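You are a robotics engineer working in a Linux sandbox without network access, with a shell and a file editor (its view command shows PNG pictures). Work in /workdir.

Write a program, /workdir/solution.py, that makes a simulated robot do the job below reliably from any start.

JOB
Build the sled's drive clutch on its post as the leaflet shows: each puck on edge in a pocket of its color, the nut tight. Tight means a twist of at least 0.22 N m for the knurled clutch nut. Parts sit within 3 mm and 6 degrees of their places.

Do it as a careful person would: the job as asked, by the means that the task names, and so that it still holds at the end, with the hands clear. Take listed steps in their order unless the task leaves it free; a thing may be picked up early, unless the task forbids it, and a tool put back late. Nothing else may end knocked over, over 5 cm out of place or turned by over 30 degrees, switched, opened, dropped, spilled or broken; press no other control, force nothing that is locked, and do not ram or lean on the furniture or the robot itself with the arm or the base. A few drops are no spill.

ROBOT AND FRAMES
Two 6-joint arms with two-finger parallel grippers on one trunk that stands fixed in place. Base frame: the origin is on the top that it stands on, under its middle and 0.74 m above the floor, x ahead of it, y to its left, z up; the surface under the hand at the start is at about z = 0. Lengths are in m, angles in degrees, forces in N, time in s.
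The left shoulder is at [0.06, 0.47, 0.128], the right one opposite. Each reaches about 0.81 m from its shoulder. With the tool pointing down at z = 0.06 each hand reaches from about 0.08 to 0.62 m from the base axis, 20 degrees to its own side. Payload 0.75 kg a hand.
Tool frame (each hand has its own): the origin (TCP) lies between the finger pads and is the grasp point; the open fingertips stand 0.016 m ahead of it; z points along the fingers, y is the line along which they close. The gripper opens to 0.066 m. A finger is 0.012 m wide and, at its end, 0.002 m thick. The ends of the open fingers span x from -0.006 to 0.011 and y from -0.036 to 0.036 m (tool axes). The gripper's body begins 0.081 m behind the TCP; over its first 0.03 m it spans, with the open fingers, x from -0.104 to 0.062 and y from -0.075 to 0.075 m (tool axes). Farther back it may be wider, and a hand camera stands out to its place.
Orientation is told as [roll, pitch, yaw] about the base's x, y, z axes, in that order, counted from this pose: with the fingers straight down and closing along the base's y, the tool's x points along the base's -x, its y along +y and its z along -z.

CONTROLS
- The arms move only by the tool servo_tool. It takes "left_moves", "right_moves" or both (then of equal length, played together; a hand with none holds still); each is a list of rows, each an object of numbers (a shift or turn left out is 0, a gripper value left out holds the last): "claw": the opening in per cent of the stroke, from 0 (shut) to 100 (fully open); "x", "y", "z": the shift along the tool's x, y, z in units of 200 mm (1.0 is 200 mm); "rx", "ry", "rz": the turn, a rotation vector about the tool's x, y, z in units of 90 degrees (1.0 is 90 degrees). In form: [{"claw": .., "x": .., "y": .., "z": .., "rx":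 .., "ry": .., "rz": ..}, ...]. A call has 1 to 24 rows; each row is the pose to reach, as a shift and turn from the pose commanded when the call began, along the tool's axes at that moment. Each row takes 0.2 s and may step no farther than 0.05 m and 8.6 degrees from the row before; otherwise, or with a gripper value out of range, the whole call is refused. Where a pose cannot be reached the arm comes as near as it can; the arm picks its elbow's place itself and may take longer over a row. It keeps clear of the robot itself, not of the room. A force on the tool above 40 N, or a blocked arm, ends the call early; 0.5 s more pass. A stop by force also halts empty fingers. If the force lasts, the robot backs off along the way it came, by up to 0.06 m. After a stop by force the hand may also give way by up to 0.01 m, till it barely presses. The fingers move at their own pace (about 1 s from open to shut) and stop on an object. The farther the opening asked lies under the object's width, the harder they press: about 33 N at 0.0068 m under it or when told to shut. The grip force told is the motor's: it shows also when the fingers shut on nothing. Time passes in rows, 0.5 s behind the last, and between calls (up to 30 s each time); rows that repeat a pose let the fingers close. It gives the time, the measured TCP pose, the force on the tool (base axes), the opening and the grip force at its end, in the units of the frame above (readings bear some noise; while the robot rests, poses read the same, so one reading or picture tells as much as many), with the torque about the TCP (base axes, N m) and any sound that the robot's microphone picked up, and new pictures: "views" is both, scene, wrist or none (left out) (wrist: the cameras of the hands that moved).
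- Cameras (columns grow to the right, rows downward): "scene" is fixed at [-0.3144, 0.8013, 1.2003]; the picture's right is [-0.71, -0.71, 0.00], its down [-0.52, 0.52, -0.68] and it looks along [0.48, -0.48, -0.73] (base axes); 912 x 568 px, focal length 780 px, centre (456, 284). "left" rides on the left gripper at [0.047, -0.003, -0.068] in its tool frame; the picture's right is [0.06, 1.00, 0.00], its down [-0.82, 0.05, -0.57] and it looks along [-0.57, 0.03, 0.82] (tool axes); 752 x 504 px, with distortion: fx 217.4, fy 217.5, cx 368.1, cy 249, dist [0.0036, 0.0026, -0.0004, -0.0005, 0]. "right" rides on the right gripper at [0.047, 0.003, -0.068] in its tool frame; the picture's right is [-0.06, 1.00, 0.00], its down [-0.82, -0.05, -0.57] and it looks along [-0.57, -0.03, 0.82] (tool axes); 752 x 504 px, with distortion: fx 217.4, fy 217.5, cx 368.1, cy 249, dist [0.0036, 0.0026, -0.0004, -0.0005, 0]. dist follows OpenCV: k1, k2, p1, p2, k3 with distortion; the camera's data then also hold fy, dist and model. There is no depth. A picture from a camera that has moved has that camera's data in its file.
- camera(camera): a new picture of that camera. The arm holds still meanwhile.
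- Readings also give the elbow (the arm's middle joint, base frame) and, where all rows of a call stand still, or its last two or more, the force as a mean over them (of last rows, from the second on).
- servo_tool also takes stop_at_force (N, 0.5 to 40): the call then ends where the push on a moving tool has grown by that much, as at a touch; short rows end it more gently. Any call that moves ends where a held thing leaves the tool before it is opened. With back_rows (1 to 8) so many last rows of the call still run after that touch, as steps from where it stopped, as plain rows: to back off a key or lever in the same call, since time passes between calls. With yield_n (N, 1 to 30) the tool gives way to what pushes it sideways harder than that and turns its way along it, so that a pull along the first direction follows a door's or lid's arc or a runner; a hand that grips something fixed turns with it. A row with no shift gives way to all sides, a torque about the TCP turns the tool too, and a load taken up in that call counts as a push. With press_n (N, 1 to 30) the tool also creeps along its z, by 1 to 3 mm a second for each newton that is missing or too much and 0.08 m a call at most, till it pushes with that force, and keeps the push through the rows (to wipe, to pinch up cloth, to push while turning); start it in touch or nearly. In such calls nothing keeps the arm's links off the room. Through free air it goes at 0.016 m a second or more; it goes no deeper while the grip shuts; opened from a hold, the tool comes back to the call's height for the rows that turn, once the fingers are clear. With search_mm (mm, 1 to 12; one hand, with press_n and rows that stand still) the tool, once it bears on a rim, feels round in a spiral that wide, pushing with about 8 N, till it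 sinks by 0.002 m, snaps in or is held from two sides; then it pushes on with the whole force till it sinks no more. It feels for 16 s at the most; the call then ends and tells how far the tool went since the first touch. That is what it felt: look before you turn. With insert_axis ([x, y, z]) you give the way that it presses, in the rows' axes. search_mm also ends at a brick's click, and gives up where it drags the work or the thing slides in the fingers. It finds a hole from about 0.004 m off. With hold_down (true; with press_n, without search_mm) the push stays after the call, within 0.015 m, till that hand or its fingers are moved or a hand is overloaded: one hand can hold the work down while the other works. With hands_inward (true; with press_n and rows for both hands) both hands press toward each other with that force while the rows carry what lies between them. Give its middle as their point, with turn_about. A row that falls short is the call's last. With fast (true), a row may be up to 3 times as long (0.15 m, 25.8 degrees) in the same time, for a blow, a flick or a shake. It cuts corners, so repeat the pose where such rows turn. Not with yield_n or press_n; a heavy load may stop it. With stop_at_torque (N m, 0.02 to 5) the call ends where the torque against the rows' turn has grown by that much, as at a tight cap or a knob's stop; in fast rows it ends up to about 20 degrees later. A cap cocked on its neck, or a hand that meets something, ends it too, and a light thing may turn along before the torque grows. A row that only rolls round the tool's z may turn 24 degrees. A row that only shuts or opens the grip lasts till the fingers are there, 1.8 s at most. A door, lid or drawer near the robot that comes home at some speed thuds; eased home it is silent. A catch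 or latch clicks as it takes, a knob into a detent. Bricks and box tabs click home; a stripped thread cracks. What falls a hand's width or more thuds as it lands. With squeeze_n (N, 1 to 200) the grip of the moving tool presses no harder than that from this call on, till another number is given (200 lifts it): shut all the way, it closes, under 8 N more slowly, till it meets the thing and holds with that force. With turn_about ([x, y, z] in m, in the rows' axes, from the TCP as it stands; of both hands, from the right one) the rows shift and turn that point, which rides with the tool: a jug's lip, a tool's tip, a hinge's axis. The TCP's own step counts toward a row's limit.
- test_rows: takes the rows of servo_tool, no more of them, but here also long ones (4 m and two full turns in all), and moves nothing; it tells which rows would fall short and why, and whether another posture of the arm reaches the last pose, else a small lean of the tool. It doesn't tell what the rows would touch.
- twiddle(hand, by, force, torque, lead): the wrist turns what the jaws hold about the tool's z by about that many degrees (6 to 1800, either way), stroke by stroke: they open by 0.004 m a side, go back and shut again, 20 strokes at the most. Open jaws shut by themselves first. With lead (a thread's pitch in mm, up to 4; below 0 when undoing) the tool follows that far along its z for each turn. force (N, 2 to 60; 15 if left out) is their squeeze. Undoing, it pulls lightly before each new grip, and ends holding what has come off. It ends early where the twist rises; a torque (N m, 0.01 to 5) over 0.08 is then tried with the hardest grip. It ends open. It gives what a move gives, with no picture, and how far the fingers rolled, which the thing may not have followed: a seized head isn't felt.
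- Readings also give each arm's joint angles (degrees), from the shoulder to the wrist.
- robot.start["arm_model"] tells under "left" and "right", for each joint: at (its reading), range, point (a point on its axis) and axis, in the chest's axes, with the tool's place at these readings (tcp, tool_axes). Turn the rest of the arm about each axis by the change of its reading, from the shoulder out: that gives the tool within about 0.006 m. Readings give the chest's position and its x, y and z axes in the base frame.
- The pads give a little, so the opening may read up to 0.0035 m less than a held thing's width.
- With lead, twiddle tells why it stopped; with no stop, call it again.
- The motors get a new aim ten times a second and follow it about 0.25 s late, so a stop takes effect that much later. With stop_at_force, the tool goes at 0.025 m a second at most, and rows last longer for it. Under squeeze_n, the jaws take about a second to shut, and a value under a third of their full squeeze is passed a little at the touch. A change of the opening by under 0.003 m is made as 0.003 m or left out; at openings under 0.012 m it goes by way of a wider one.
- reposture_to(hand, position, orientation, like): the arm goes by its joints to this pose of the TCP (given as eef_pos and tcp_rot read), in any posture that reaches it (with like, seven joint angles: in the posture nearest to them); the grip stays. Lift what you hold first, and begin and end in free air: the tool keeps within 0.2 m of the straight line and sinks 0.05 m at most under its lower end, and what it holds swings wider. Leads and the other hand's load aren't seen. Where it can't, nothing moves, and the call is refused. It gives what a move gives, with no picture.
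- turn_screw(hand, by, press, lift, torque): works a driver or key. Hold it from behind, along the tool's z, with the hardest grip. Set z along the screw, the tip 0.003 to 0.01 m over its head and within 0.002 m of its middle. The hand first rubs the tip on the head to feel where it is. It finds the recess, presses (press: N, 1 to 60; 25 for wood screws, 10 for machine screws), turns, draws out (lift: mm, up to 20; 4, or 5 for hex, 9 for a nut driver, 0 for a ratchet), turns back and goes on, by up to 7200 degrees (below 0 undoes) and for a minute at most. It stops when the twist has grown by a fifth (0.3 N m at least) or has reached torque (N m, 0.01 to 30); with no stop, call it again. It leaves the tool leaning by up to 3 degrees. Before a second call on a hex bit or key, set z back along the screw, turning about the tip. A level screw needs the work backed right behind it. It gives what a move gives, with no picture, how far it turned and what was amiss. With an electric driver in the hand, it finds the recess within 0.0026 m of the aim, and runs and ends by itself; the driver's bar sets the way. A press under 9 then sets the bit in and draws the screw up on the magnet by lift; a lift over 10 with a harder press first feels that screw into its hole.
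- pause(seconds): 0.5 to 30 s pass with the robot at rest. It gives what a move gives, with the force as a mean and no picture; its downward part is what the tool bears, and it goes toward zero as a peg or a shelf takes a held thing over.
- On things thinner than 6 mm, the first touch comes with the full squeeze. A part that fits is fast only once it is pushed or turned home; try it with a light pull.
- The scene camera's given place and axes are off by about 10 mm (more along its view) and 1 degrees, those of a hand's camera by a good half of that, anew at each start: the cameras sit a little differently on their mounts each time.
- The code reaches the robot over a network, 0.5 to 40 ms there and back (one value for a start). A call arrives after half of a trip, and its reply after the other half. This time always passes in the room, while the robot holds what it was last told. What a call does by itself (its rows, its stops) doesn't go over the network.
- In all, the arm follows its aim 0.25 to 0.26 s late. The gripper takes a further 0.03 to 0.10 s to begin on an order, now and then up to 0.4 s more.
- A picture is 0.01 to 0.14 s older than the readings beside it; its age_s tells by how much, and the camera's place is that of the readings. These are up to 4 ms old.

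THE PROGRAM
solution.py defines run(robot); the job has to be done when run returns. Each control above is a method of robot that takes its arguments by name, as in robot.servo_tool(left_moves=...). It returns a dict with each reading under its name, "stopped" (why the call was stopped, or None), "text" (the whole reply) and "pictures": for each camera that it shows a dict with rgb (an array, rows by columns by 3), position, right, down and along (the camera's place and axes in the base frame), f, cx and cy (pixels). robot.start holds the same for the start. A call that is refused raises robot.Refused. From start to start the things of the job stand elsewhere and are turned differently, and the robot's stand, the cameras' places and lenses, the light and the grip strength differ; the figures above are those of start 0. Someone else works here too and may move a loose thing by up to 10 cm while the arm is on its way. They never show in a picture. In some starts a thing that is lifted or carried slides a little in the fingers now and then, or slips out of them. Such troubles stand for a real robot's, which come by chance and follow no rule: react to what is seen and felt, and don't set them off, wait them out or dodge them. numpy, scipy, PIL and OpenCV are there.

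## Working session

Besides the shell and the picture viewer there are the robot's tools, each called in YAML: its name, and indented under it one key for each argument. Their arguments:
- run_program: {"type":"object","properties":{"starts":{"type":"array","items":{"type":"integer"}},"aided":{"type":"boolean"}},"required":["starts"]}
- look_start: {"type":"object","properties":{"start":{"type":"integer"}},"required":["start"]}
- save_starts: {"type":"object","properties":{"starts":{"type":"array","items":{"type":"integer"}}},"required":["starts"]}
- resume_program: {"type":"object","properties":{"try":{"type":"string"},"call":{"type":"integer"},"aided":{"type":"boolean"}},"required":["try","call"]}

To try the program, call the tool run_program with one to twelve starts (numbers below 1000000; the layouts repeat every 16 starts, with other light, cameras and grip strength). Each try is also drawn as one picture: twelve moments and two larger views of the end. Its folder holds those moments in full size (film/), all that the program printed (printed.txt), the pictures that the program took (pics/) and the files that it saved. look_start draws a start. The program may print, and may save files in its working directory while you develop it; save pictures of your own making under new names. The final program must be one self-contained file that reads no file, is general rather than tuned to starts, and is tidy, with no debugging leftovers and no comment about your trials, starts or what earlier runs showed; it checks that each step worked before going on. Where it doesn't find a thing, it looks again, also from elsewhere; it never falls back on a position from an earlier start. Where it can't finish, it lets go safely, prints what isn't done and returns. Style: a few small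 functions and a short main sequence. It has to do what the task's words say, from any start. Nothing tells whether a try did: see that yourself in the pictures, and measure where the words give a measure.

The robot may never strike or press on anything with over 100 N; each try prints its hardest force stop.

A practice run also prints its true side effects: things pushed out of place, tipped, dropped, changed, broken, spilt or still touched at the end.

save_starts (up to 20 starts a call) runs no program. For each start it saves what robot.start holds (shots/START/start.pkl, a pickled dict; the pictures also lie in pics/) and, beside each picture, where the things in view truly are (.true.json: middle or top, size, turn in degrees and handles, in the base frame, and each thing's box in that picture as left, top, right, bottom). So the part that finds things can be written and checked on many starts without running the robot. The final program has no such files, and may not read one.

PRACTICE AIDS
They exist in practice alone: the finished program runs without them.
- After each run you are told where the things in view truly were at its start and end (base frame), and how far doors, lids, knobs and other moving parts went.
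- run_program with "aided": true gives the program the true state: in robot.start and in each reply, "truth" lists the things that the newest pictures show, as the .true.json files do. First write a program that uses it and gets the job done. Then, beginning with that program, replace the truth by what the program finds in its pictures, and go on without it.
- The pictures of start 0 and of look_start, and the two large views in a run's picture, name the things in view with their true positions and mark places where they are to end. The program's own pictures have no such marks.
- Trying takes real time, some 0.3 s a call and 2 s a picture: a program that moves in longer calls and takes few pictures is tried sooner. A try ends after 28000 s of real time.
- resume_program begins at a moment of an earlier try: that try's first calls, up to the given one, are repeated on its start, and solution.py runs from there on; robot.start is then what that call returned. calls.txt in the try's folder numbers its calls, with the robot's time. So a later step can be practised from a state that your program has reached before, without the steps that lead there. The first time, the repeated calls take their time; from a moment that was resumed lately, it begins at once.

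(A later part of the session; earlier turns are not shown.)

```bash
cd /workdir; cat dev/src/10_parts.py dev/src/25_find.py
```

```text
"""Builds the sled's drive clutch on its post, in the order of the leaflet.

Every part is a solid of revolution, so it is found and measured by fitting its outline to the edges in a
hand camera's picture. The same fits correct the arms' readings. The left hand does the building; the
right hand brings over what lies beyond the left one's reach.
Poses are 4 x 4 matrices in the base frame. A hand's pose is that of the point between its fingertips,
a part's pose that of the middle of its underside, with z along its axis.
"""
from contextlib import suppress
from copy import copy
from functools import partial
from itertools import product

import cv2
import numpy as np
from scipy.optimize import least_squares
from scipy.spatial.transform import Rotation

MM = 0.001
DEG = np.pi / 180
UP = np.array([0.0, 0.0, 1.0])
norm, inv = np.linalg.norm, np.linalg.inv


class Trouble(Exception):
    """The job can't be finished."""


class Mishap(Exception):
    """A step went wrong and may be tried again."""


def pose(position=(0, 0, 0), turn=(0, 0, 0)):
    matrix = np.eye(4)
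    matrix[:3, :3] = cv2.Rodrigues(np.array(turn, float))[0]
    matrix[:3, 3] = position
    return matrix


def about(axis, angle):
    return pose(turn=np.eye(3)[axis] * angle)


def carry(matrix, points):
    return np.asarray(points) @ matrix[:3, :3].T + matrix[:3, 3]


def turn_of(matrix):
    return Rotation.from_matrix(matrix[:3, :3]).as_rotvec()


def raised(matrix, height):
    return pose(UP * height) @ matrix


def angle_between(a, b):
    return np.arctan2(norm(np.cross(a, b)), np.dot(a, b))


def circle(radius, height, angles):
    return np.stack(np.broadcast_arrays(radius * np.cos(angles), radius * np.sin(angles), height), -1)


# ---------------------------------------------------------------- the parts

class Part:
    """A solid of revolution. Its profile lists (radius, height) in mm: outward, up, then inward."""

    def __init__(self, name, colour, profile, face, grip=None):
        self.name, self.colour = name, colour
        self.profile = np.array(profile, float) * MM
        self.radius, self.height = self.profile.max(0)
        self.middle = (self.profile[:, 1].min() + self.height) / 2
        self.reversible, self.wide = len(profile) == 4 or colour in (RED, BLUE), self.radius > 0.05
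        self.face = np.array(face, float) * MM    # inner radius, outer radius and height of its telling face
        self.width, self.depth = np.array(grip or (0, 0)) * MM   # of the grip; depth is from the top
        widest = self.profile[self.profile[:, 0] == self.radius].mean(0) * (2, 1)
        self.girth, self.waist = (self.width, self.height - self.depth / 2) if self.wide else widest   # grip if askew
        solid = np.zeros((680, 320), np.uint8)       # its cross-section, in quarters of a millimetre
        cv2.fillPoly(solid, [np.round(self.profile / MM * 4).astype(np.int32) + (2, 40)], 1)
        solid[:, :2] = solid[:, 2:3]
        self.solid = cv2.erode(solid, np.ones((3, 3), np.uint8)) > 0

    def tilt(self, rise):
        """How far it is tipped when its axis has this upward share: rings belong upright, pucks on edge."""
        rise = np.clip(rise, -1, 1)
        return abs(np.arcsin(rise)) if self in PUCKS else np.arccos(abs(rise) if self.reversible else rise)

    def contains(self, points):
        row = np.clip(points[..., 2] * 4 / MM + 40.5, 0, 679).astype(int)
        column = np.clip(np.hypot(points[..., 0], points[..., 1]) * 4 / MM + 2.5, 0, 319).astype(int)
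        return self.solid[row, column]

    def hides(self, points, eye):
        """Which of these points (in its own frame) the part hides from the eye."""
        way = (eye - points) / norm(eye - points, axis=1, keepdims=True)
        middle, size = UP * self.middle, np.hypot(self.radius, self.height - self.middle)
        along = ((middle - points) * way).sum(1, keepdims=True)
        near = norm(points + along * way - middle, axis=1) < size
        steps = np.maximum(along[near] + np.linspace(-size, size, 100), 0.8 * MM)
        near[near] = self.contains(points[near, None] + way[near, None] * steps[..., None]).any(1)
        return near

    def outline(self, eye):
        """Points and directions of the rims and flanks that the eye sees, all in the part's frame."""
        points, ways = [], []
        bearing, distance = np.arctan2(eye[1], eye[0]), np.hypot(eye[0], eye[1])
        for (r, h), (r_next, h_next) in zip(self.profile, np.roll(self.profile, -1, 0)):
            if r > 0:
                angles = np.linspace(0, 2 * np.pi, int(20 + r / MM), endpoint=False)
                points.append(circle(r, h, angles))
                ways.append(circle(1, 0, angles + np.pi / 2))
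            if r == r_next and h_next - h > 6 * MM and distance > r > 0:
                for side in (-1, 1):
                    heights = np.linspace(h, h_next, int(6 + (h_next - h) / MM / 4))[1:-1]
                    points.append(circle(r, heights, bearing + side * np.arccos(r / distance)))
                    ways.append(np.tile(UP, (len(heights), 1)))
        points, ways = np.vstack(points), np.vstack(ways)
        seen = ~self.hides(points, eye)
        return points[seen], ways[seen]


def tube(bore, radius, low, high):
    return [(bore, low), (radius, low), (radius, high), (bore, high)]


RED, BLUE, TEAL, GREY, WARM, OTHER = range(6)
POST = Part("post", GREY, [(0, 22.6), (75, 22.6), (12.5, 35.5), (12.5, 129.7), (10.5, 131.8), (5.6, 131.8),
                           (5.6, 152), (5, 153), (0, 153)], (25, 75, 22.6))
BUSHING = Part("bronze bushing", WARM, [(13, 0), (18, 0), (18, 22), (13.8, 22)], (13.8, 18, 22), (36, 10))
WHITE_WASHER = Part("white thrust washer", GREY, tube(12.9, 22, 0.7, 3.3), (12.9, 22, 3.3), (44, 7))
SHEAVE = Part("sliding sheave", GREY, [(13, 0), (20, 0), (75, 12), (75, 52), (72.3, 52), (72.3, 17), (19, 17),
                                       (19, 49), (17.7, 51), (14, 51)], (72, 75, 52), (38, 18))
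SEAT = Part("black spring seat", GREY, tube(20, 27, 0.7, 3.3), (20, 27, 3.3), (54, 7))
SPRING = Part("clutch spring", WARM, tube(21.5, 25.5, 1.5, 22.5), (21.5, 25.5, 22.5), (51, 11))
PUCK_PROFILE = [(0, -8), (8, -8), (14, -8), (14, 8), (8, 8), (0, 8)]       # with the rims of its core
RED_PUCK = Part("red puck", RED, PUCK_PROFILE, (8, 14, 8), (16, 12))
BLUE_PUCK = Part("blue puck", BLUE, PUCK_PROFILE, (8, 14, 8), (16, 12))
COLLAR = Part("stepped collar", GREY, [(13, 0), (26, 0), (26, 3.6), (17, 3.6), (17, 17.3), (15.8, 18.5), (13, 18.5)],
              (17, 26, 3.6), (34, 10))
COVER = Part("clutch cover", WARM, [(18, 0), (75, 0), (75, 2.4), (64.4, 4.2), (26, 4), (26, 15.5), (17.8, 15.5)],
             (26, 75, 2.4), (52, 9))
STEEL_WASHER = Part("steel washer", GREY, tube(6.8, 22, 0.7, 3.3), (6.8, 22, 3.3), (44, 7))
NUT = Part("clutch nut", GREY, [(6.3, 0), (13.7, 0), (13.7, 4.5), (18.8, 4.5), (18.8, 16), (6.3, 16)],
           (6.3, 18.8, 16), (38, 10))
PUCKS = (RED_PUCK, BLUE_PUCK)
THIN_RINGS = (WHITE_WASHER, SEAT, STEEL_WASHER)
RINGS = (POST, SHEAVE, COVER, BUSHING, WHITE_WASHER, SEAT, SPRING, COLLAR, STEEL_WASHER, NUT)
POCKET = np.array([(29.3, -11.65, 16.5), (65.5, 11.65, 28.6)]) * MM    # a box in the sheave; red ones at 0, 120, 240 deg
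PUCK_ORBIT = 46.5 * MM


def box_outline(corners, eye):
    """Points and directions of the edges that bound a box as the eye sees it."""
    points, ways, facing = [], [], np.array([eye < corners[0], eye > corners[1]])
    for axis, i, j in np.ndindex(3, 2, 2):
        b, c = (axis + 1) % 3, (axis + 2) % 3
        if facing[i, b] != facing[j, c]:
            edge = np.linspace(*corners, 3 + int(np.ptp(corners[:, axis]) / (2 * MM)))[1:-1]
            edge[:, b], edge[:, c] = corners[i, b], corners[j, c]
            points.append(edge)
            ways.append(np.tile(np.eye(3)[axis], (len(edge), 1)))
    return np.vstack(points), np.vstack(ways)


def joined(pieces):
    """One outline from several, each given with its pose."""
    def outline(eye):
        edges = [(place, *piece(carry(inv(place), eye))) for piece, place in pieces]
        return (np.vstack([carry(place, points) for place, points, _ in edges]),
                np.vstack([ways @ place[:3, :3].T for place, _, ways in edges]))
    return outline


# ---------------------------------------------------------------- finding things

RAIL_TOP, PUCK_AXIS = 14 * MM, 19 * MM       # heights at which the thin rings and the pucks are laid out
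TURNS = np.linspace(0, 2 * np.pi, 36, endpoint=False)


class Thing:
    """A part and where it is."""

    def __init__(self, part, place, match=0.0):
        self.part, self.place, self.match = part, place, match

    @property
    def middle(self):
        return carry(self.place, UP * self.part.middle)

    @property
    def spot(self):
        return self.middle * (1, 1, 0)

    @property
    def face(self):
        return carry(self.place, circle(self.part.face[:2] @ (0.6, 0.4), self.part.face[2], TURNS))

    @property
    def rims(self):
        return carry(self.place, circle(*self.part.profile.T[..., None], TURNS))

    @property
    def heights(self):
        """Of its lowest and its highest point."""
        heights = self.rims[..., 2]
        return heights.min(), heights.max()

    @property
    def askew(self):
        return self.part.tilt(self.place[2, 2]) > (25 if self.part in PUCKS else 8) * DEG

    @property
    def width(self):
        return self.part.girth if self.askew else self.part.width

    def overlaps(self, other):
        return norm(self.spot - other.spot) < 0.75 * (self.part.radius + other.part.radius)


def lying(part, point, tip, yaw):
    """The pose of a part that is tipped toward a direction and has its lowest point at this point's height."""
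    thing = Thing(part, about(2, yaw * DEG) @ about(1, tip * DEG))
    return pose(point - thing.spot - UP * thing.heights[0]) @ thing.place


def resting_poses(part, point):
    """How a part may lie after a fall: level, leaning on something, on its side or upside down."""
    tips = (0, 15) if part.wide else (0, 22, 45, 67, 90) + (158, 180) * (not part.reversible)
    steps = {0: 360, 90: 30, 180: 360}
    return [lying(part, point, tip, yaw) for tip in tips
            for yaw in range(0, 180 if tip == 90 and part.reversible else 360, steps.get(tip, 45))]


def cells_around(middle, half, step):
    ticks = np.arange(-half, half, step)
    return np.stack(np.broadcast_arrays(middle[0] + ticks[:, None], middle[1] + ticks, middle[2]), -1)


def peaks(cells, score, least, count):
    found = (score == cv2.dilate(score, np.ones((11, 11)))) & (score > least)
    return cells[found][np.argsort(-score[found])[:count]]


def ring_guesses(view, part, middle):
    """Poses at which the picture, seen from above, has rims like those of the part's face."""
    step, height = part.radius / 12, RAIL_TOP * (part in THIN_RINGS)
    cells = cells_around(middle + UP * (height + part.face[2]), 0.34, step)
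    pixels = view.project(cells)
    image = cv2.GaussianBlur(sample(view.image, pixels), (0, 0), 0.7)
    slope = np.gradient(image, axis=0) + 1j * np.gradient(image, axis=1)
    clear = cv2.erode(np.uint8(sample(view.clear, pixels) > 0.99), np.ones((3, 3)))
    edges = clear * (slope ** 2).sum(2) / ((abs(slope) ** 2).sum(2) + (0.06 * (image.mean(2) + 30)) ** 2)
    x, y = np.mgrid[-15:16, -15:16]
    rims = sum(np.exp(-(np.hypot(x, y) - r / step) ** 2 / 1.5) for r in part.face[:2])
    rims = rims / rims.sum() * np.exp(2j * np.arctan2(y, x))
    score = cv2.filter2D(edges.real.copy(), -1, rims.real) + cv2.filter2D(edges.imag.copy(), -1, rims.imag)
    return [pose(cell - UP * part.face[2]) for cell in peaks(cells, score, 0.18, 5)]


def likeliest(view, part, places, doubt, covers=()):
    """These poses, each shifted to where it meets the most edges, as things; the best first."""
    step = 1.5 * norm(places[0][:3, 3] - view.eye) / view.focal[0]
    shifts, things = grid((doubt, step), (doubt, step), (0, 1)), []
    for place in places:
        shift, score = best_shift(view.showing(part), part.outline, place, shifts, covers)
        things.append(Thing(part, pose(shift) @ place, score))
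    return sorted(things, key=lambda thing: -thing.match)


def puck_guesses(view, part, middle):
    """Poses, on edge or flat, for the patches that have a puck's colour."""
    cells = cells_around(middle + UP * PUCK_AXIS, 0.34, 3 * MM)
    share = cv2.GaussianBlur(np.float32(view.colours(cells)[0] == part.colour), (0, 0), 3)
    guesses = []
    for cell in peaks(cells, share, 0.35, 9):
        places = [lying(part, cell - UP * part.radius, 90, yaw) for yaw in range(0, 180, 30)]
        guesses.append(likeliest(view, part, places + [lying(part, cell * (1, 1, 0), 0, 0)], 12 * MM)[0].place)
    return guesses


def colour_share(view, thing, covers=()):
    """How much of its face shows in its own colour; pucks are seen by their colour anyway."""
    kinds = view.colours(thing.face)[0]
    kinds = kinds[(kinds >= 0) & ~hidden(view, thing.face, covers)]
    return 1.0 if thing.part in PUCKS else np.sum(kinds == thing.part.colour) / max(1, len(kinds))


def is_side_on(view, thing):
    """Whether a ring is seen from its side, so that any straight edge would pass for its rims."""
    return thing.part in RINGS and abs(np.cos(angle_between(thing.place[:3, 2], thing.middle - view.eye))) < 0.35


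def merit(view, thing, covers=()):
    """The match, less what speaks against it. A slanted thin ring looks much like a level one."""
    side_on = thing.askew and is_side_on(view, thing)
    slanted = thing.askew and thing.part in THIN_RINGS
    buried = sum(np.mean(part.contains(carry(inv(place), thing.face))) for part, place in covers) > 0.2
    discoloured = colour_share(view, thing, covers) < 0.4
    return thing.match - 0.25 * side_on * (1 + slanted) - 0.12 * slanted - 0.3 * buried - 0.15 * discoloured


def is_plausible(view, thing):
    """Whether it is near and mostly in view, has its colour, and has the table around it and not a leaflet."""
    part, place = thing.part, thing.place
    shown = len(visible_edges(view, part.outline, place)[0]) / len(part.outline(carry(inv(place), view.eye))[0])
    around, paper = view.colours(thing.spot + circle(part.radius + np.array([[0.012], [0.02], [0.03]]), 0, TURNS))
    seen = max(1, np.sum(around >= 0))
    return (merit(view, thing) > 0.33 and shown > 0.5 and norm(thing.spot - view.eye) < 0.46 + part.radius
            and colour_share(view, thing) > 0.4 and np.sum(around == GREY) > 0.15 * seen and np.sum(paper) < 0.5 * seen)


def measure(view, part, guess, doubt, rise, covers=()):
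    """Searches around a guess that may be off by the doubt, and by the rise in height; then fits the outline."""
    view, thing = view.showing(part), Thing(part, guess)
    step = max(1.3 * norm(thing.middle - view.eye) / view.focal[0], doubt / 16)
    shifts = grid((doubt, step), (doubt, step), (min(rise, doubt), 3 * step))
    tipping = 10 * DEG if 0.1 < abs(guess[2, 2]) < 0.99 else 2 * rise
    return Thing(part, *fit(view, part.outline, guess, pose(thing.middle), [0.02, 0.02, rise / 3, tipping, tipping, 0.2],
                            best_shift(view, part.outline, guess, shifts, covers)[0], covers))


def identify(view, part, points, doubt, covers=()):
    """The best fit of a part that may lie in any way near one of these points."""
    places = [place for point in points for place in resting_poses(part, point)]
    rank = partial(merit, view, covers=covers)
    guesses = sorted(likeliest(view, part, places, doubt, covers), key=rank)[-8:]
    return max((measure(view, part, guess.place, 3 * MM, 0.012, covers) for guess in guesses), key=rank)


def middle_of(view):
    return (view.eye - 0.08 * view.hand[:3, 0]) * (1, 1, 0)


def find_parts(view, parts, rise):
    """The parts that a view shows lying in the usual way. Where several would fit one spot, the best fit counts."""
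    found = [measure(view, part, guess, 0.3 * part.radius, rise) for part in parts
             for guess in (puck_guesses if part in PUCKS else ring_guesses)(view, part, middle_of(view))]
    return without_rivals([thing for thing in found if is_plausible(view, thing)])


def find_fallen(view, part, known):
    """A slow search for a part that may lie in any way, on the table between the known obstacles."""
    def is_free(spot, margin):
        return clearance(spot[None] - UP, known) > margin
    spots = [spot for spot in middle_of(view) + grid((0.2, 0.04), (0.2, 0.04), (0, 1)) if is_free(spot, -0.015)]
    busy = [spot for spot in spots if likeliest(view, part, [lying(part, spot, 0, 0)], 0.02)[0].match > 0.2]
    found = [identify(view, part, [spot], 0.021) for spot in busy]
    return [thing for thing in found
            if thing.match > 0.47 and is_free(thing.spot, 0) and is_plausible(view, thing) and not is_side_on(view, thing)]


def without_rivals(things):
    kept = []
    for thing in sorted(things, key=lambda thing: (thing.part.wide, thing.match), reverse=True):
        if not any(thing.overlaps(other) for other in kept):
            kept.append(thing)
    return kept


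def leaflet_feet(kind, light, grey):
    """Long straight steps from the table's grey up to a brighter grey beyond it, in a picture seen from above."""
    before, beyond = np.roll(light, 1, 0), np.roll(light, -1, 0)
    step = (beyond > 1.08 * before) & (beyond > grey) & (np.roll(kind, 2, 0) == GREY) & (np.roll(kind, -1, 0) == GREY)
    return cv2.morphologyEx(cv2.dilate(np.uint8(step), np.ones((3, 1))), cv2.MORPH_OPEN, np.ones((1, 25)))


def map_table(views):
    """The cells of the table that are the foot of a leaflet, teal (the idler's parts) and wood (rack and rail)."""
    cells = cells_around(np.array([0.4, 0, 0]), 0.8, 4 * MM)[100:290]
    votes, total = np.zeros((3,) + cells.shape[:2]), 1e-9
    for view in views:
        kind = view.colours(cells)[0]
        foot = leaflet_feet(kind, sample(view.image, view.project(cells)).mean(2), view.grey.mean())
        weight = cv2.erode(np.uint8(kind >= 0), np.ones((7, 7))) / norm(cells - view.eye, axis=2) ** 4
        votes, total = votes + weight * np.stack([foot, kind == TEAL, kind == WARM]), total + weight
    foot, teal, wood = votes / total > 0.3
    _, labels, sizes, _ = cv2.connectedComponentsWithStats(cv2.dilate(np.uint8(foot), np.ones((3, 9))))
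    foot &= (sizes[labels, cv2.CC_STAT_WIDTH] > 60) & (cells[..., 0] > 0.33)     # the robot has straight edges, too
    teal = cv2.morphologyEx(np.uint8(teal), cv2.MORPH_OPEN, np.ones((3, 3))) > 0
    return [cells[::3, ::3][found[::3, ::3]] for found in (foot, teal, wood)]
```

```bash
cd /workdir; cat dev/src/20_view.py dev/src/30_arm.py
```

```text
# ---------------------------------------------------------------- seeing

FINGER = np.array([(11.3, 18.4, -36), (5.1, 0, 0), (-5.1, 0, 0), (-18.7, 3.75, -36)]) * MM   # outline of a tip
FINGER_ROOT = np.array([(-33, 7.7, -74), (-33, 90, -74), (24, 90, -62), (27, 6, -62), (15, 6, -50)]) * MM


def finger_points(points, opening, side):
    return (points + (0, opening / 2, 0)) * (1, side, 1)


class View:
    """A hand camera's picture, with the place from which it was taken."""

    def __init__(self, picture, camera, hand, opening, grey=None):
        self.camera, self.hand, self.opening, self.grey = camera, hand, opening, grey
        self.focal = np.array([picture["f"], picture.get("fy", picture["f"])])
        self.centre = np.array([picture["cx"], picture["cy"]])
        self.dist = np.array(picture.get("dist", np.zeros(5)), float)
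        self.show(cv2.GaussianBlur(np.float32(picture["rgb"]), (0, 0), 0.7))
        self.clear = np.zeros(self.image.shape[:2], np.float32)
        self.clear[3:-3, 3:-3] = 1

    def show(self, image):
        self.image, self.tinted = image, {}
        self.slopes = [cv2.Sobel(image, -1, *order, ksize=1) / 2 for order in ((1, 0), (0, 1))]
        self.light = cv2.GaussianBlur(image.mean(2), (0, 0), 1.5)[..., None] + 30

    def showing(self, part):
        """The view in which this part's edges show best: for a puck, one in which all but its colour is blank."""
        if part in PUCKS and part not in self.tinted:
            red, green, blue = np.moveaxis(self.image / self.grey, 2, 0)
            tint = np.minimum(red - 2.6 * green + 1.6 * blue, 3 * (red - blue) * (1 if part.colour == RED else -1))
            self.tinted[part] = copy(self)
            self.tinted[part].show(np.dstack([np.float32(120 + 100 * np.maximum(tint, 0))] * 3))
        return self.tinted.get(part, self)

    def mask(self, corners):
        """Leaves what lies within these corners out of all searches and fits."""
        hull = cv2.convexHull(np.int32(self.project(corners.reshape(-1, 3))))
        cv2.fillPoly(self.clear, [hull], 0)
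        cv2.polylines(self.clear, [hull], True, 0, 5)

    def mask_fingers(self):
        for side in (-1, 1):
            tip = finger_points(FINGER, self.opening, side)
            root = finger_points(FINGER_ROOT, self.opening, side)
            self.mask(carry(self.hand, np.vstack([tip, root[:1], tip[1] + 1.8 * (tip[0] - tip[1])])))
            self.mask(carry(self.hand, root))

    @property
    def eye(self):
        return self.camera[:3, 3]

    def project(self, points):
        local = (points - self.eye) @ self.camera[:3, :3]
        depth = np.maximum(local[..., 2], 1e-3)
        x, y = np.clip(local[..., 0] / depth, -4, 4), np.clip(local[..., 1] / depth, -4, 4)
        k1, k2, p1, p2, k3 = self.dist
        r2 = np.minimum(x * x + y * y, 6)
        grow = 1 + r2 * (k1 + r2 * (k2 + r2 * k3))
        bent = [x * grow + 2 * p1 * x * y + p2 * (r2 + 2 * x * x), y * grow + p1 * (r2 + 2 * y * y) + 2 * p2 * x * y]
        return np.stack(bent, -1) * self.focal + self.centre

    def colours(self, points):
        """At these points: the kind of colour (-1 where hidden) and whether it is as bright as paper."""
        pixels = self.project(points)
        colour = sample(self.image, pixels)
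        level = np.log((colour + 12) / (self.grey + 12))
        red, blue = level[..., 0] - level[..., 1], level[..., 2] - level[..., 1]
        black = colour.mean(-1) < 0.2 * self.grey.mean()
        kind = np.select([sample(self.clear, pixels) < 0.99, (red > 0.45) & (red + 1.6 * blue > 0.2),
                          (blue > 0.25) & (blue - red > 0.6), (red < -0.14) & (blue < 0.03),
                          black | (np.hypot(red, blue) < 0.22), blue < -0.1], [-1, RED, BLUE, TEAL, GREY, WARM], OTHER)
        return kind, (kind == GREY) & (colour.mean(-1) > 0.5 * (255 + self.grey.mean()))

    def normals(self, points, ways):
        """Where edges show in the picture, and the directions across them."""
        pixels = self.project(points)
        along = self.project(points + 1e-4 * ways) - pixels
        return pixels, along[..., ::-1] * (1, -1) / (norm(along, axis=-1, keepdims=True) + 1e-12)

    def edge_strength(self, pixels, normals):
        """The step in colour across each normal, and the same as a share of the brightness."""
        gx, gy = (sample(slope, pixels) for slope in self.slopes)
        nx, ny = normals[..., :1], normals[..., 1:]
        across, along = norm(gx * nx + gy * ny, axis=-1), norm(gx * ny - gy * nx, axis=-1)
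        return across, np.maximum(across - along, 0) / np.maximum(sample(self.light, pixels), 30)

    def find_edges(self, points, ways, reach):
        """For each model edge, the likeliest picture edge within reach (pixels), and how clear it is."""
        pixels, normals = self.normals(points, ways)
        steps = np.linspace(-reach, reach, int(8 * reach) + 1)
        trail = pixels[:, None] + steps[:, None] * normals[:, None]
        step, share = self.edge_strength(trail, normals[:, None])
        peak = np.zeros(step.shape, bool)
        peak[:, 1:-1] = (step[:, 1:-1] >= step[:, :-2]) & (step[:, 1:-1] > step[:, 2:])
        clearness = peak * share ** 2 / (share ** 2 + 0.04 ** 2) * (sample(self.clear, trail) > 0.99)
        best = (clearness * share ** 0.3 * np.exp(-0.7 * (steps / reach) ** 2)).argmax(1)
        rows = np.arange(len(points))
        around = np.stack([step[rows, np.clip(best + k, 0, len(steps) - 1)] for k in (-3, 0, 3)])
        bend = np.minimum(around[0] - 2 * around[1] + around[2], -1e-3)
        shift = steps[best] + np.clip(0.375 * (around[0] - around[2]) / bend, -0.5, 0.5)
        found = pixels + shift[:, None] * normals
        ahead, behind = (sample(self.image, found + k * normals).mean(1) for k in (2, -2))
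        glare = 0.3 * (ahead - behind) / (ahead + behind + 10)     # the bright side of an edge bleeds outward
        return found + glare[:, None] * normals, normals, clearness[rows, best]


def sample(image, pixels):
    flat = np.float32(pixels).reshape(len(pixels), -1, 2)
    values = cv2.remap(image, flat[..., 0], flat[..., 1], cv2.INTER_LINEAR)
    return values.reshape(pixels.shape[:-1] + values.shape[2:])


def hidden(view, points, covers):
    """Which of these points the covering (part, pose) pairs hide."""
    return np.any([part.hides(carry(inv(place), points), carry(inv(place), view.eye)) for part, place in covers], 0)


def visible_edges(view, outline, place, covers=()):
    """The outline's edges (own frame) that neither the fingers nor the covers hide."""
    points, ways = outline(carry(inv(place), view.eye))
    seen = (sample(view.clear, view.project(carry(place, points))) > 0.99) & ~hidden(view, carry(place, points), covers)
    return points[seen], ways[seen]


def fit(view, outline, guess, frame, spread, shift=(0, 0, 0), covers=()):
    """Moves an outline onto the picture's edges, from the shifted guess; gives its pose and the share that matches.

    spread tells how far the guess may be off: three shifts and three turns, along and about the frame's axes.
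    """
    state, spread = np.r_[shift @ frame[:3, :3], 0, 0, 0], np.array(spread, float)

    def placed(x):
        return frame @ pose(x[:3], x[3:]) @ inv(frame) @ guess

    for reach in (4, 2.5, 1.5, 1.5):
        points, ways = visible_edges(view, outline, placed(state), covers)
        if len(points) < 12:
            return placed(state), 0.0
        found, normals, weight = view.find_edges(carry(placed(state), points), ways @ placed(state)[:3, :3].T, reach)

        def gaps(x):
            return ((view.project(carry(placed(x), points)) - found) * normals).sum(1)

        gap = gaps(state)
        slope = np.stack([(gaps(state + 1e-5 * unit) - gap) / 1e-5 for unit in np.eye(6)], 1)
        change = np.zeros(6)
        for _ in range(5):
            trust = weight / (1 + ((gap + slope @ change) / (0.3 * reach)) ** 2) * 200 / len(points)
            change = -np.linalg.solve(slope.T * trust @ slope + np.diag(spread ** -2),
                                      slope.T * trust @ gap + state / spread ** 2)
        state = state + change
    return placed(state), float(np.mean(weight * np.exp(-(gaps(state) / 0.9) ** 2)))


def best_shift(view, outline, place, shifts, covers=(), toll=0.0):
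    """The one among these shifts of a pose (base axes) at which the outline meets the most edges, and how many."""
    points, ways = visible_edges(view, outline, place, covers)
    if len(points) < 12:
        return np.zeros(3), 0.0
    keep = slice(None, None, 1 + len(points) // 130)
    points, ways = carry(place, points[keep]), ways[keep] @ place[:3, :3].T
    pixels = view.project(points + shifts[:, None])
    share = view.edge_strength(pixels, view.normals(points, ways)[1])[1]
    score = (share / (share + 0.05) * sample(view.clear, pixels)).mean(1)
    return shifts[np.argmax(score * (1 - toll * norm(shifts, axis=1)))], score.max()


def grid(*axes):
    """All points of a grid; each axis is given as (half its length, its step)."""
    ticks = [step * np.arange(-round(half / step), round(half / step) + 1) for half, step in axes]
    return np.stack(np.meshgrid(*ticks, indexing="ij"), -1).reshape(-1, len(axes))


def finger_outline(opening):
    shares = np.linspace(0.08, 0.92, 14)[:, None]
    points, ways = [], []
    for side in (-1, 1):
        corners = finger_points(FINGER, opening, side)
        for a, b, at in zip(corners, corners[1:], (shares, shares[2:-2], shares)):
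            points.append(a + at * (b - a))
            ways.append(np.tile(b - a, (len(at), 1)) / norm(b - a))
    return lambda eye: (np.vstack(points), np.vstack(ways))


# ---------------------------------------------------------------- the arms

UPPER_ARM, FOREARM, WRIST_TO_TCP = 0.3059, 0.3000, 0.1997
TIPS = pose((3 * MM, 0, 16 * MM))            # the fingertips in the tool frame
DOWN = np.diag([-1.0, 1.0, -1.0, 1.0])       # the tool pointing down
LOWEST = np.array([-170, -85, 14, -165, 25, -168]) * DEG
HIGHEST = np.array([170, 79, 160, 165, 123, 168]) * DEG
LOADED_STRIDES = np.array([8, 1.2, 3, 8, 8, 8]) * DEG     # per row; the shoulder lifts a heavy part only slowly
FULL_OPENING = 0.066


def hand_pose(position, yaw, lean=0.0):
    """Fingers down, turned by the yaw; with lean they point away from the camera's side."""
    return pose(position) @ about(2, yaw) @ about(1, -lean) @ DOWN


class Arm:
    """One arm. Joints: bearing, upper arm from upright, elbow, forearm roll, wrist pitch, wrist roll."""

    def __init__(self, robot, side):
        self.robot, self.side = robot, side
        self.shoulder = np.array([0.06, 0.47 if side == "left" else -0.47, 0.128])
        self.error = np.zeros(8)       # six joint offsets and two sags, which the readings lack
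        self.sightings = []            # what calibrate() goes by
        self.read(robot.start)
        picture = robot.start["pictures"][side]
        camera = pose(picture["position"])
        camera[:3, :3] = Rotation.from_matrix(np.c_[picture["right"], picture["down"], picture["along"]]).as_matrix()
        self.mount = inv(self.forward(self.joints) @ TIPS) @ camera
        self.bias = np.zeros(6)        # what the commands need beyond friction, as with a load
        self.held = None               # the thing in the fingers, placed in the hand's frame
        self.grip = 0.0                # the opening at which the fingers took it
        self.failed = []               # the poses of grips that came to nothing
        self.reset()

    def read(self, reply):
        tool = pose(reply[self.side + "_eef_pos"])
        tool[:3, :3] = Rotation.from_euler("xyz", reply[self.side + "_tcp_rot"], degrees=True).as_matrix()
        self.joints = self.inverse(tool @ DOWN)
        self.opening = reply[self.side + "_opening"]
        self.reply = reply

    def forward(self, q):
        elbow = pose(self.shoulder) @ about(2, q[0]) @ about(1, q[1]) @ pose(UP * UPPER_ARM)
        wrist = elbow @ about(1, q[2]) @ pose(UP * FOREARM)
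        return wrist @ about(2, q[3]) @ about(1, q[4]) @ about(2, q[5]) @ pose(UP * WRIST_TO_TCP)

    def forearm(self, hand):
        """Points along the middle of the arm, from the wrist back to the middle of the upper arm."""
        q = self.inverse(hand @ inv(TIPS))
        upper = carry(about(2, q[0]) @ about(1, q[1]), UP * UPPER_ARM)
        wrist = carry(hand @ inv(TIPS), -UP * WRIST_TO_TCP)
        return np.vstack([np.linspace(wrist, self.shoulder + upper, 16), self.shoulder + np.linspace(upper, upper / 2, 8)])

    def inverse(self, tool):
        """The joints for a tool pose; beyond reach, the elbow comes out straight."""
        x, y, z = carry(tool, -UP * WRIST_TO_TCP) - self.shoulder
        elbow = np.arccos(np.clip((x * x + y * y + z * z - UPPER_ARM ** 2 - FOREARM ** 2)
                                  / (2 * UPPER_ARM * FOREARM), -1, 1))
        bearing = np.arctan2(y, x)
        upper = np.arctan2(np.hypot(x, y), z) - np.arctan2(FOREARM * np.sin(elbow), UPPER_ARM + FOREARM * np.cos(elbow))
        wrist = (about(1, -upper - elbow) @ about(2, -bearing) @ tool)[:3, :3]
        return np.array([bearing, upper, elbow, np.arctan2(wrist[1, 2], wrist[0, 2]),
                         np.arccos(np.clip(wrist[2, 2], -1, 1)), np.arctan2(wrist[2, 1], -wrist[2, 0])])

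    @staticmethod
    def levers(q):
        """How hard the arm's weight turns the shoulder and the elbow."""
        return 1.5 * np.sin(q[1]) + np.sin(q[1] + q[2]), np.sin(q[1] + q[2])

    def friction(self, q):
        """The middle and half the width of the band in which a command doesn't move each joint."""
        half = np.array([0.2, 0.25 + 0.42 * abs(self.levers(q)[0]), 0.38, 0.1, 0.2, 0.17]) * DEG
        return half * (0, -1, -1, 0, 0, 0), half

    def bend(self, q, error):
        return error[:6] + np.r_[0, error[6:] * self.levers(q), 0, 0, 0]

    def hand_at(self, q, error=None):
        return self.forward(q + self.bend(q, self.error if error is None else error)) @ TIPS

    @property
    def hand(self):
        return self.hand_at(self.joints)

    @property
    def loaded(self):
        return self.held is not None and self.held.part.wide

    @property
    def holds(self):
        return self.held is not None and abs(self.opening - self.grip) < 3 * MM

    def joints_for(self, hand):
        true = self.inverse(hand @ inv(TIPS))
        return true - self.bend(true - self.bend(true, self.error), self.error)

    def reaches(self, hand, margin=0.0):
        q = self.joints_for(hand)
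        return bool(np.all(q > LOWEST + margin * np.array([0, 0, 1, 0, 0, 0])) and np.all(q < HIGHEST)
                    and self.inverse(hand @ inv(TIPS))[2] > 0)

    def within_reach(self, hand):
        """The pose, drawn toward the shoulder if the arm would have to stretch for it."""
        x, y, z = carry(hand @ inv(TIPS), -UP * WRIST_TO_TCP) - self.shoulder
        elbow = LOWEST[2] + self.error[2] + self.error[7]
        limit = np.sqrt(UPPER_ARM ** 2 + FOREARM ** 2 + 2 * UPPER_ARM * FOREARM * np.cos(elbow) - z * z)
        return pose(np.array([x, y, 0]) * min(0, limit / np.hypot(x, y) - 1)) @ hand

    def bearing(self, point):
        return np.arctan2(point[1] - self.shoulder[1], point[0] - self.shoulder[0])

    def reset(self):
        """Gives the motors a known aim again, since rows count from the last one."""
        self.command = self.joints + self.friction(self.joints)[0] + self.bias
        tool = self.forward(self.command)
        turn = Rotation.from_matrix((tool @ DOWN)[:3, :3]).as_euler("xyz", degrees=True)
        self.read(self.robot.reposture_to(hand=self.side, position=tool[:3, 3].tolist(), orientation=turn.tolist(),
                                          like=self.reply[self.side + "_joint angles"]))

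    def send(self, commands, claw=None):
        """Plays joint commands as rows; a step that is long for the tool, or for a joint, takes several."""
        path, strides = [self.command], LOADED_STRIDES if self.loaded else 8 * DEG
        for q in commands:
            step = inv(self.forward(path[-1])) @ self.forward(q)
            size = max(norm(step[:3, 3]) / 0.04, norm(turn_of(step)) / (8 * DEG), np.max(abs(q - path[-1]) / strides))
            path.extend(np.linspace(path[-1], q, 2 + int(size))[1:])
        for first in range(1, len(path), 24):
            origin, rows = inv(self.forward(self.command)), []
            for self.command in path[first:first + 24]:
                step = origin @ self.forward(self.command)
                values = np.r_[step[:3, 3] / 0.2, turn_of(step) / (90 * DEG)]
                rows.append(dict(zip(("x", "y", "z", "rx", "ry", "rz"), values.tolist())))
                if claw is not None:
                    rows[-1]["claw"] = float(np.clip(100 * claw / FULL_OPENING, 0, 100))
            self.read(self.robot.servo_tool(**{self.side + "_moves": rows}))
            if self.reply["stopped"]:
                raise Mishap(f"the {self.side} arm was {self.reply['stopped'].split(';')[0]}")
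            if "out of reach" in self.reply["text"]:
                raise Mishap(f"the {self.side} arm fell short")

    def follow(self, path, claw=None, touching=False):
        """Takes the joints along a path, leading each by its friction, and learns from what they miss."""
        commands, last, way = [], self.joints, np.zeros(6)
        for q in path:
            moving = abs(q - last) > 0.05 * DEG
            way, last = np.where(moving, np.sign(q - last), way), np.where(moving, q, last)
            middle, half = self.friction(q)
            commands.append(q + middle + way * half + self.bias)
        self.send(commands + [commands[-1]] * 2 + [q + middle + self.bias], claw)
        if not touching:
            miss = abs(way) * (q - self.joints)
            self.bias = self.bias + 0.8 * miss - 0.55 * np.clip(miss, -0.3 * DEG, 0.3 * DEG)    # less from mere scatter

    def line(self, start, goal, step):
        """Joints along the straight way between two poses; the hand turns the way its wrist can."""
        q_start, q_goal = self.joints_for(start), self.joints_for(goal)
        yaw = (q_goal - q_start) @ (1, 0, 0, 0, 0, -1)
        rest = turn_of(inv(start) @ about(2, -yaw) @ goal)
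        count = int(max(norm(goal[:3, 3] - start[:3, 3]) / step, (abs(yaw) + norm(rest)) / (6 * DEG))) + 1
        for share in np.arange(1, count + 1) / count:
            hand = about(2, share * yaw) @ start @ pose(turn=share * rest)
            hand[:3, 3] = start[:3, 3] + share * (goal[:3, 3] - start[:3, 3])
            yield np.clip(self.joints_for(self.within_reach(hand)), LOWEST - DEG, HIGHEST)

    def move(self, *goals, step=0.022, claw=None, touching=False):
        starts = (self.hand,) + goals
        self.follow([q for a, b in zip(starts, goals) for q in self.line(a, b, step)], claw, touching)

    def touch_down(self, goal, doubt):
        """Steps down till a surface within the doubt of the goal holds the hand back, then stops pressing on it."""
        for height in np.arange(doubt, -doubt - 5 * MM, -2.5 * MM):
            before = self.hand[2, 3]
            self.move(raised(goal, height), step=5 * MM, touching=height < doubt)
            if max(before - 1.5 * MM, goal[2, 3] + height + 4 * MM) < self.hand[2, 3] < goal[2, 3] + doubt:
                break
        self.lower_to(self.hand)

    def lower_to(self, goal):
        """Goes to a goal at or near a surface, and makes up for it if the hand stays a little too high."""
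        self.move(goal, step=4 * MM, touching=True)
        short = self.hand[2, 3] - goal[2, 3]
        if 2 * MM < short < 7 * MM:
            self.dip_to(raised(goal, -0.8 * short))

    def settle(self, goal, tolerance):
        """Brings what the hand holds close to its goal. A joint scatters when it moves, so few are moved."""
        point = self.held.place[:, 3] if self.held else np.eye(4)[3]
        nudges = np.eye(6)[[0, 1, 4]] * 1e-4
        for slack in np.linspace(tolerance, 3 * tolerance, 25):
            effects = np.array([(self.hand_at(self.joints + nudge) - self.hand) @ point for nudge in nudges])[:, :3]
            shares = ((goal - self.hand) @ point)[:3] @ inv(effects)
            needed = abs(shares) * norm(effects, axis=1) > slack * np.array([1, 5, 1])
            if not needed.any():
                return
            self.follow([self.joints + shares * needed @ nudges])

    def dip_to(self, goal):
        """Goes down to the goal's height by the shoulder alone, which near the shoulder's own height is straight."""
        drop = self.hand[2, 3] - goal[2, 3]
        turn = np.eye(6)[1] * drop / norm((goal[:3, 3] - self.shoulder)[:2])
        self.follow([self.joints + turn * share for share in np.linspace(0, 1, 8)[1:]], touching=True)

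    def roll_by(self, angle):
        self.send([self.command + np.eye(6)[5] * angle * share for share in (0.25, 0.5, 0.75, 1, 1, 1)])

    def set_jaws(self, opening):
        self.send([self.command] * 6, opening)

    def picture(self):
        return self.robot.camera(camera=self.side)["pictures"][self.side]

    def view_of(self, picture, joints):
        hand = self.hand_at(joints)
        view = View(picture, hand @ self.mount, hand, self.opening, self.grey)
        view.mask_fingers()
        view.joints = joints
        return view

    def look(self):
        return self.view_of(self.picture(), self.joints)

    def find_mount(self, pictures):
        """Finds how the camera sits on the hand: in the mean of several pictures only the fingers are sharp."""
        mean = dict(pictures[0], rgb=np.mean([picture["rgb"] for picture in pictures], 0))
        view, outline = View(mean, self.mount, np.eye(4), self.opening), finger_outline(self.opening)
        shifts = grid((12 * MM, 0.8 * MM), (12 * MM, 0.8 * MM), (24 * MM, 2 * MM)) @ self.mount[:3, :3].T
        shift = best_shift(view, outline, np.eye(4), shifts)[0]
        hand, match = fit(view, outline, np.eye(4), np.eye(4), [0.01] * 3 + [0.3 * DEG] * 3, shift)
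        if match < 0.4:
            raise Mishap(f"the {self.side} camera doesn't show the fingers")
        self.mount = inv(hand) @ self.mount
        self.grey = np.median([picture["rgb"][:200] for picture in pictures], (0, 1, 2))   # mostly the table

    def note(self, view, thing, height, landmark=None):
        """Keeps a sighting of a thing that is known to stand level at this height, for calibrate()."""
        part = thing.part
        middle = thing.place @ pose(UP * part.face[2])
        spread = 0.5 * MM + 0.3 * norm(middle[:3, 3] - view.eye) ** 2 / view.focal[0] / part.radius
        self.sightings.append((view.joints, inv(view.hand) @ middle, height + part.face[2], spread,
                               part.wide, landmark))

    def calibrate(self, known=()):
        """Finds the joint errors by which sighted things stand level, at their heights, and stay in one place."""
        def misfit(error):
            rows, landmarks = [error / (np.array([1, 1.5, 1.5, 1.5, 1.5, 1.5, 0.7, 0.7]) * DEG)], {}
            for joints, seen, height, spread, wide, landmark in self.sightings:
                place = self.hand_at(joints, error) @ seen
                rows.append(np.r_[(place[2, 3] - height) / spread, wide * place[:2, 2] / (spread * 8)])
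                if landmark:
                    landmarks.setdefault(landmark, []).append((*place[:2, 3], 1 / spread))
            for landmark, places in landmarks.items():
                places = np.array(places)
                middle = known[landmark][:2] if landmark in known else np.average(places[:, :2], 0, places[:, 2] ** 2)
                rows.append(((places[:, :2] - middle) * places[:, 2:]).ravel())
            return np.concatenate(rows)
        self.error = least_squares(misfit, self.error, loss="soft_l1", x_scale=DEG, max_nfev=25).x
```

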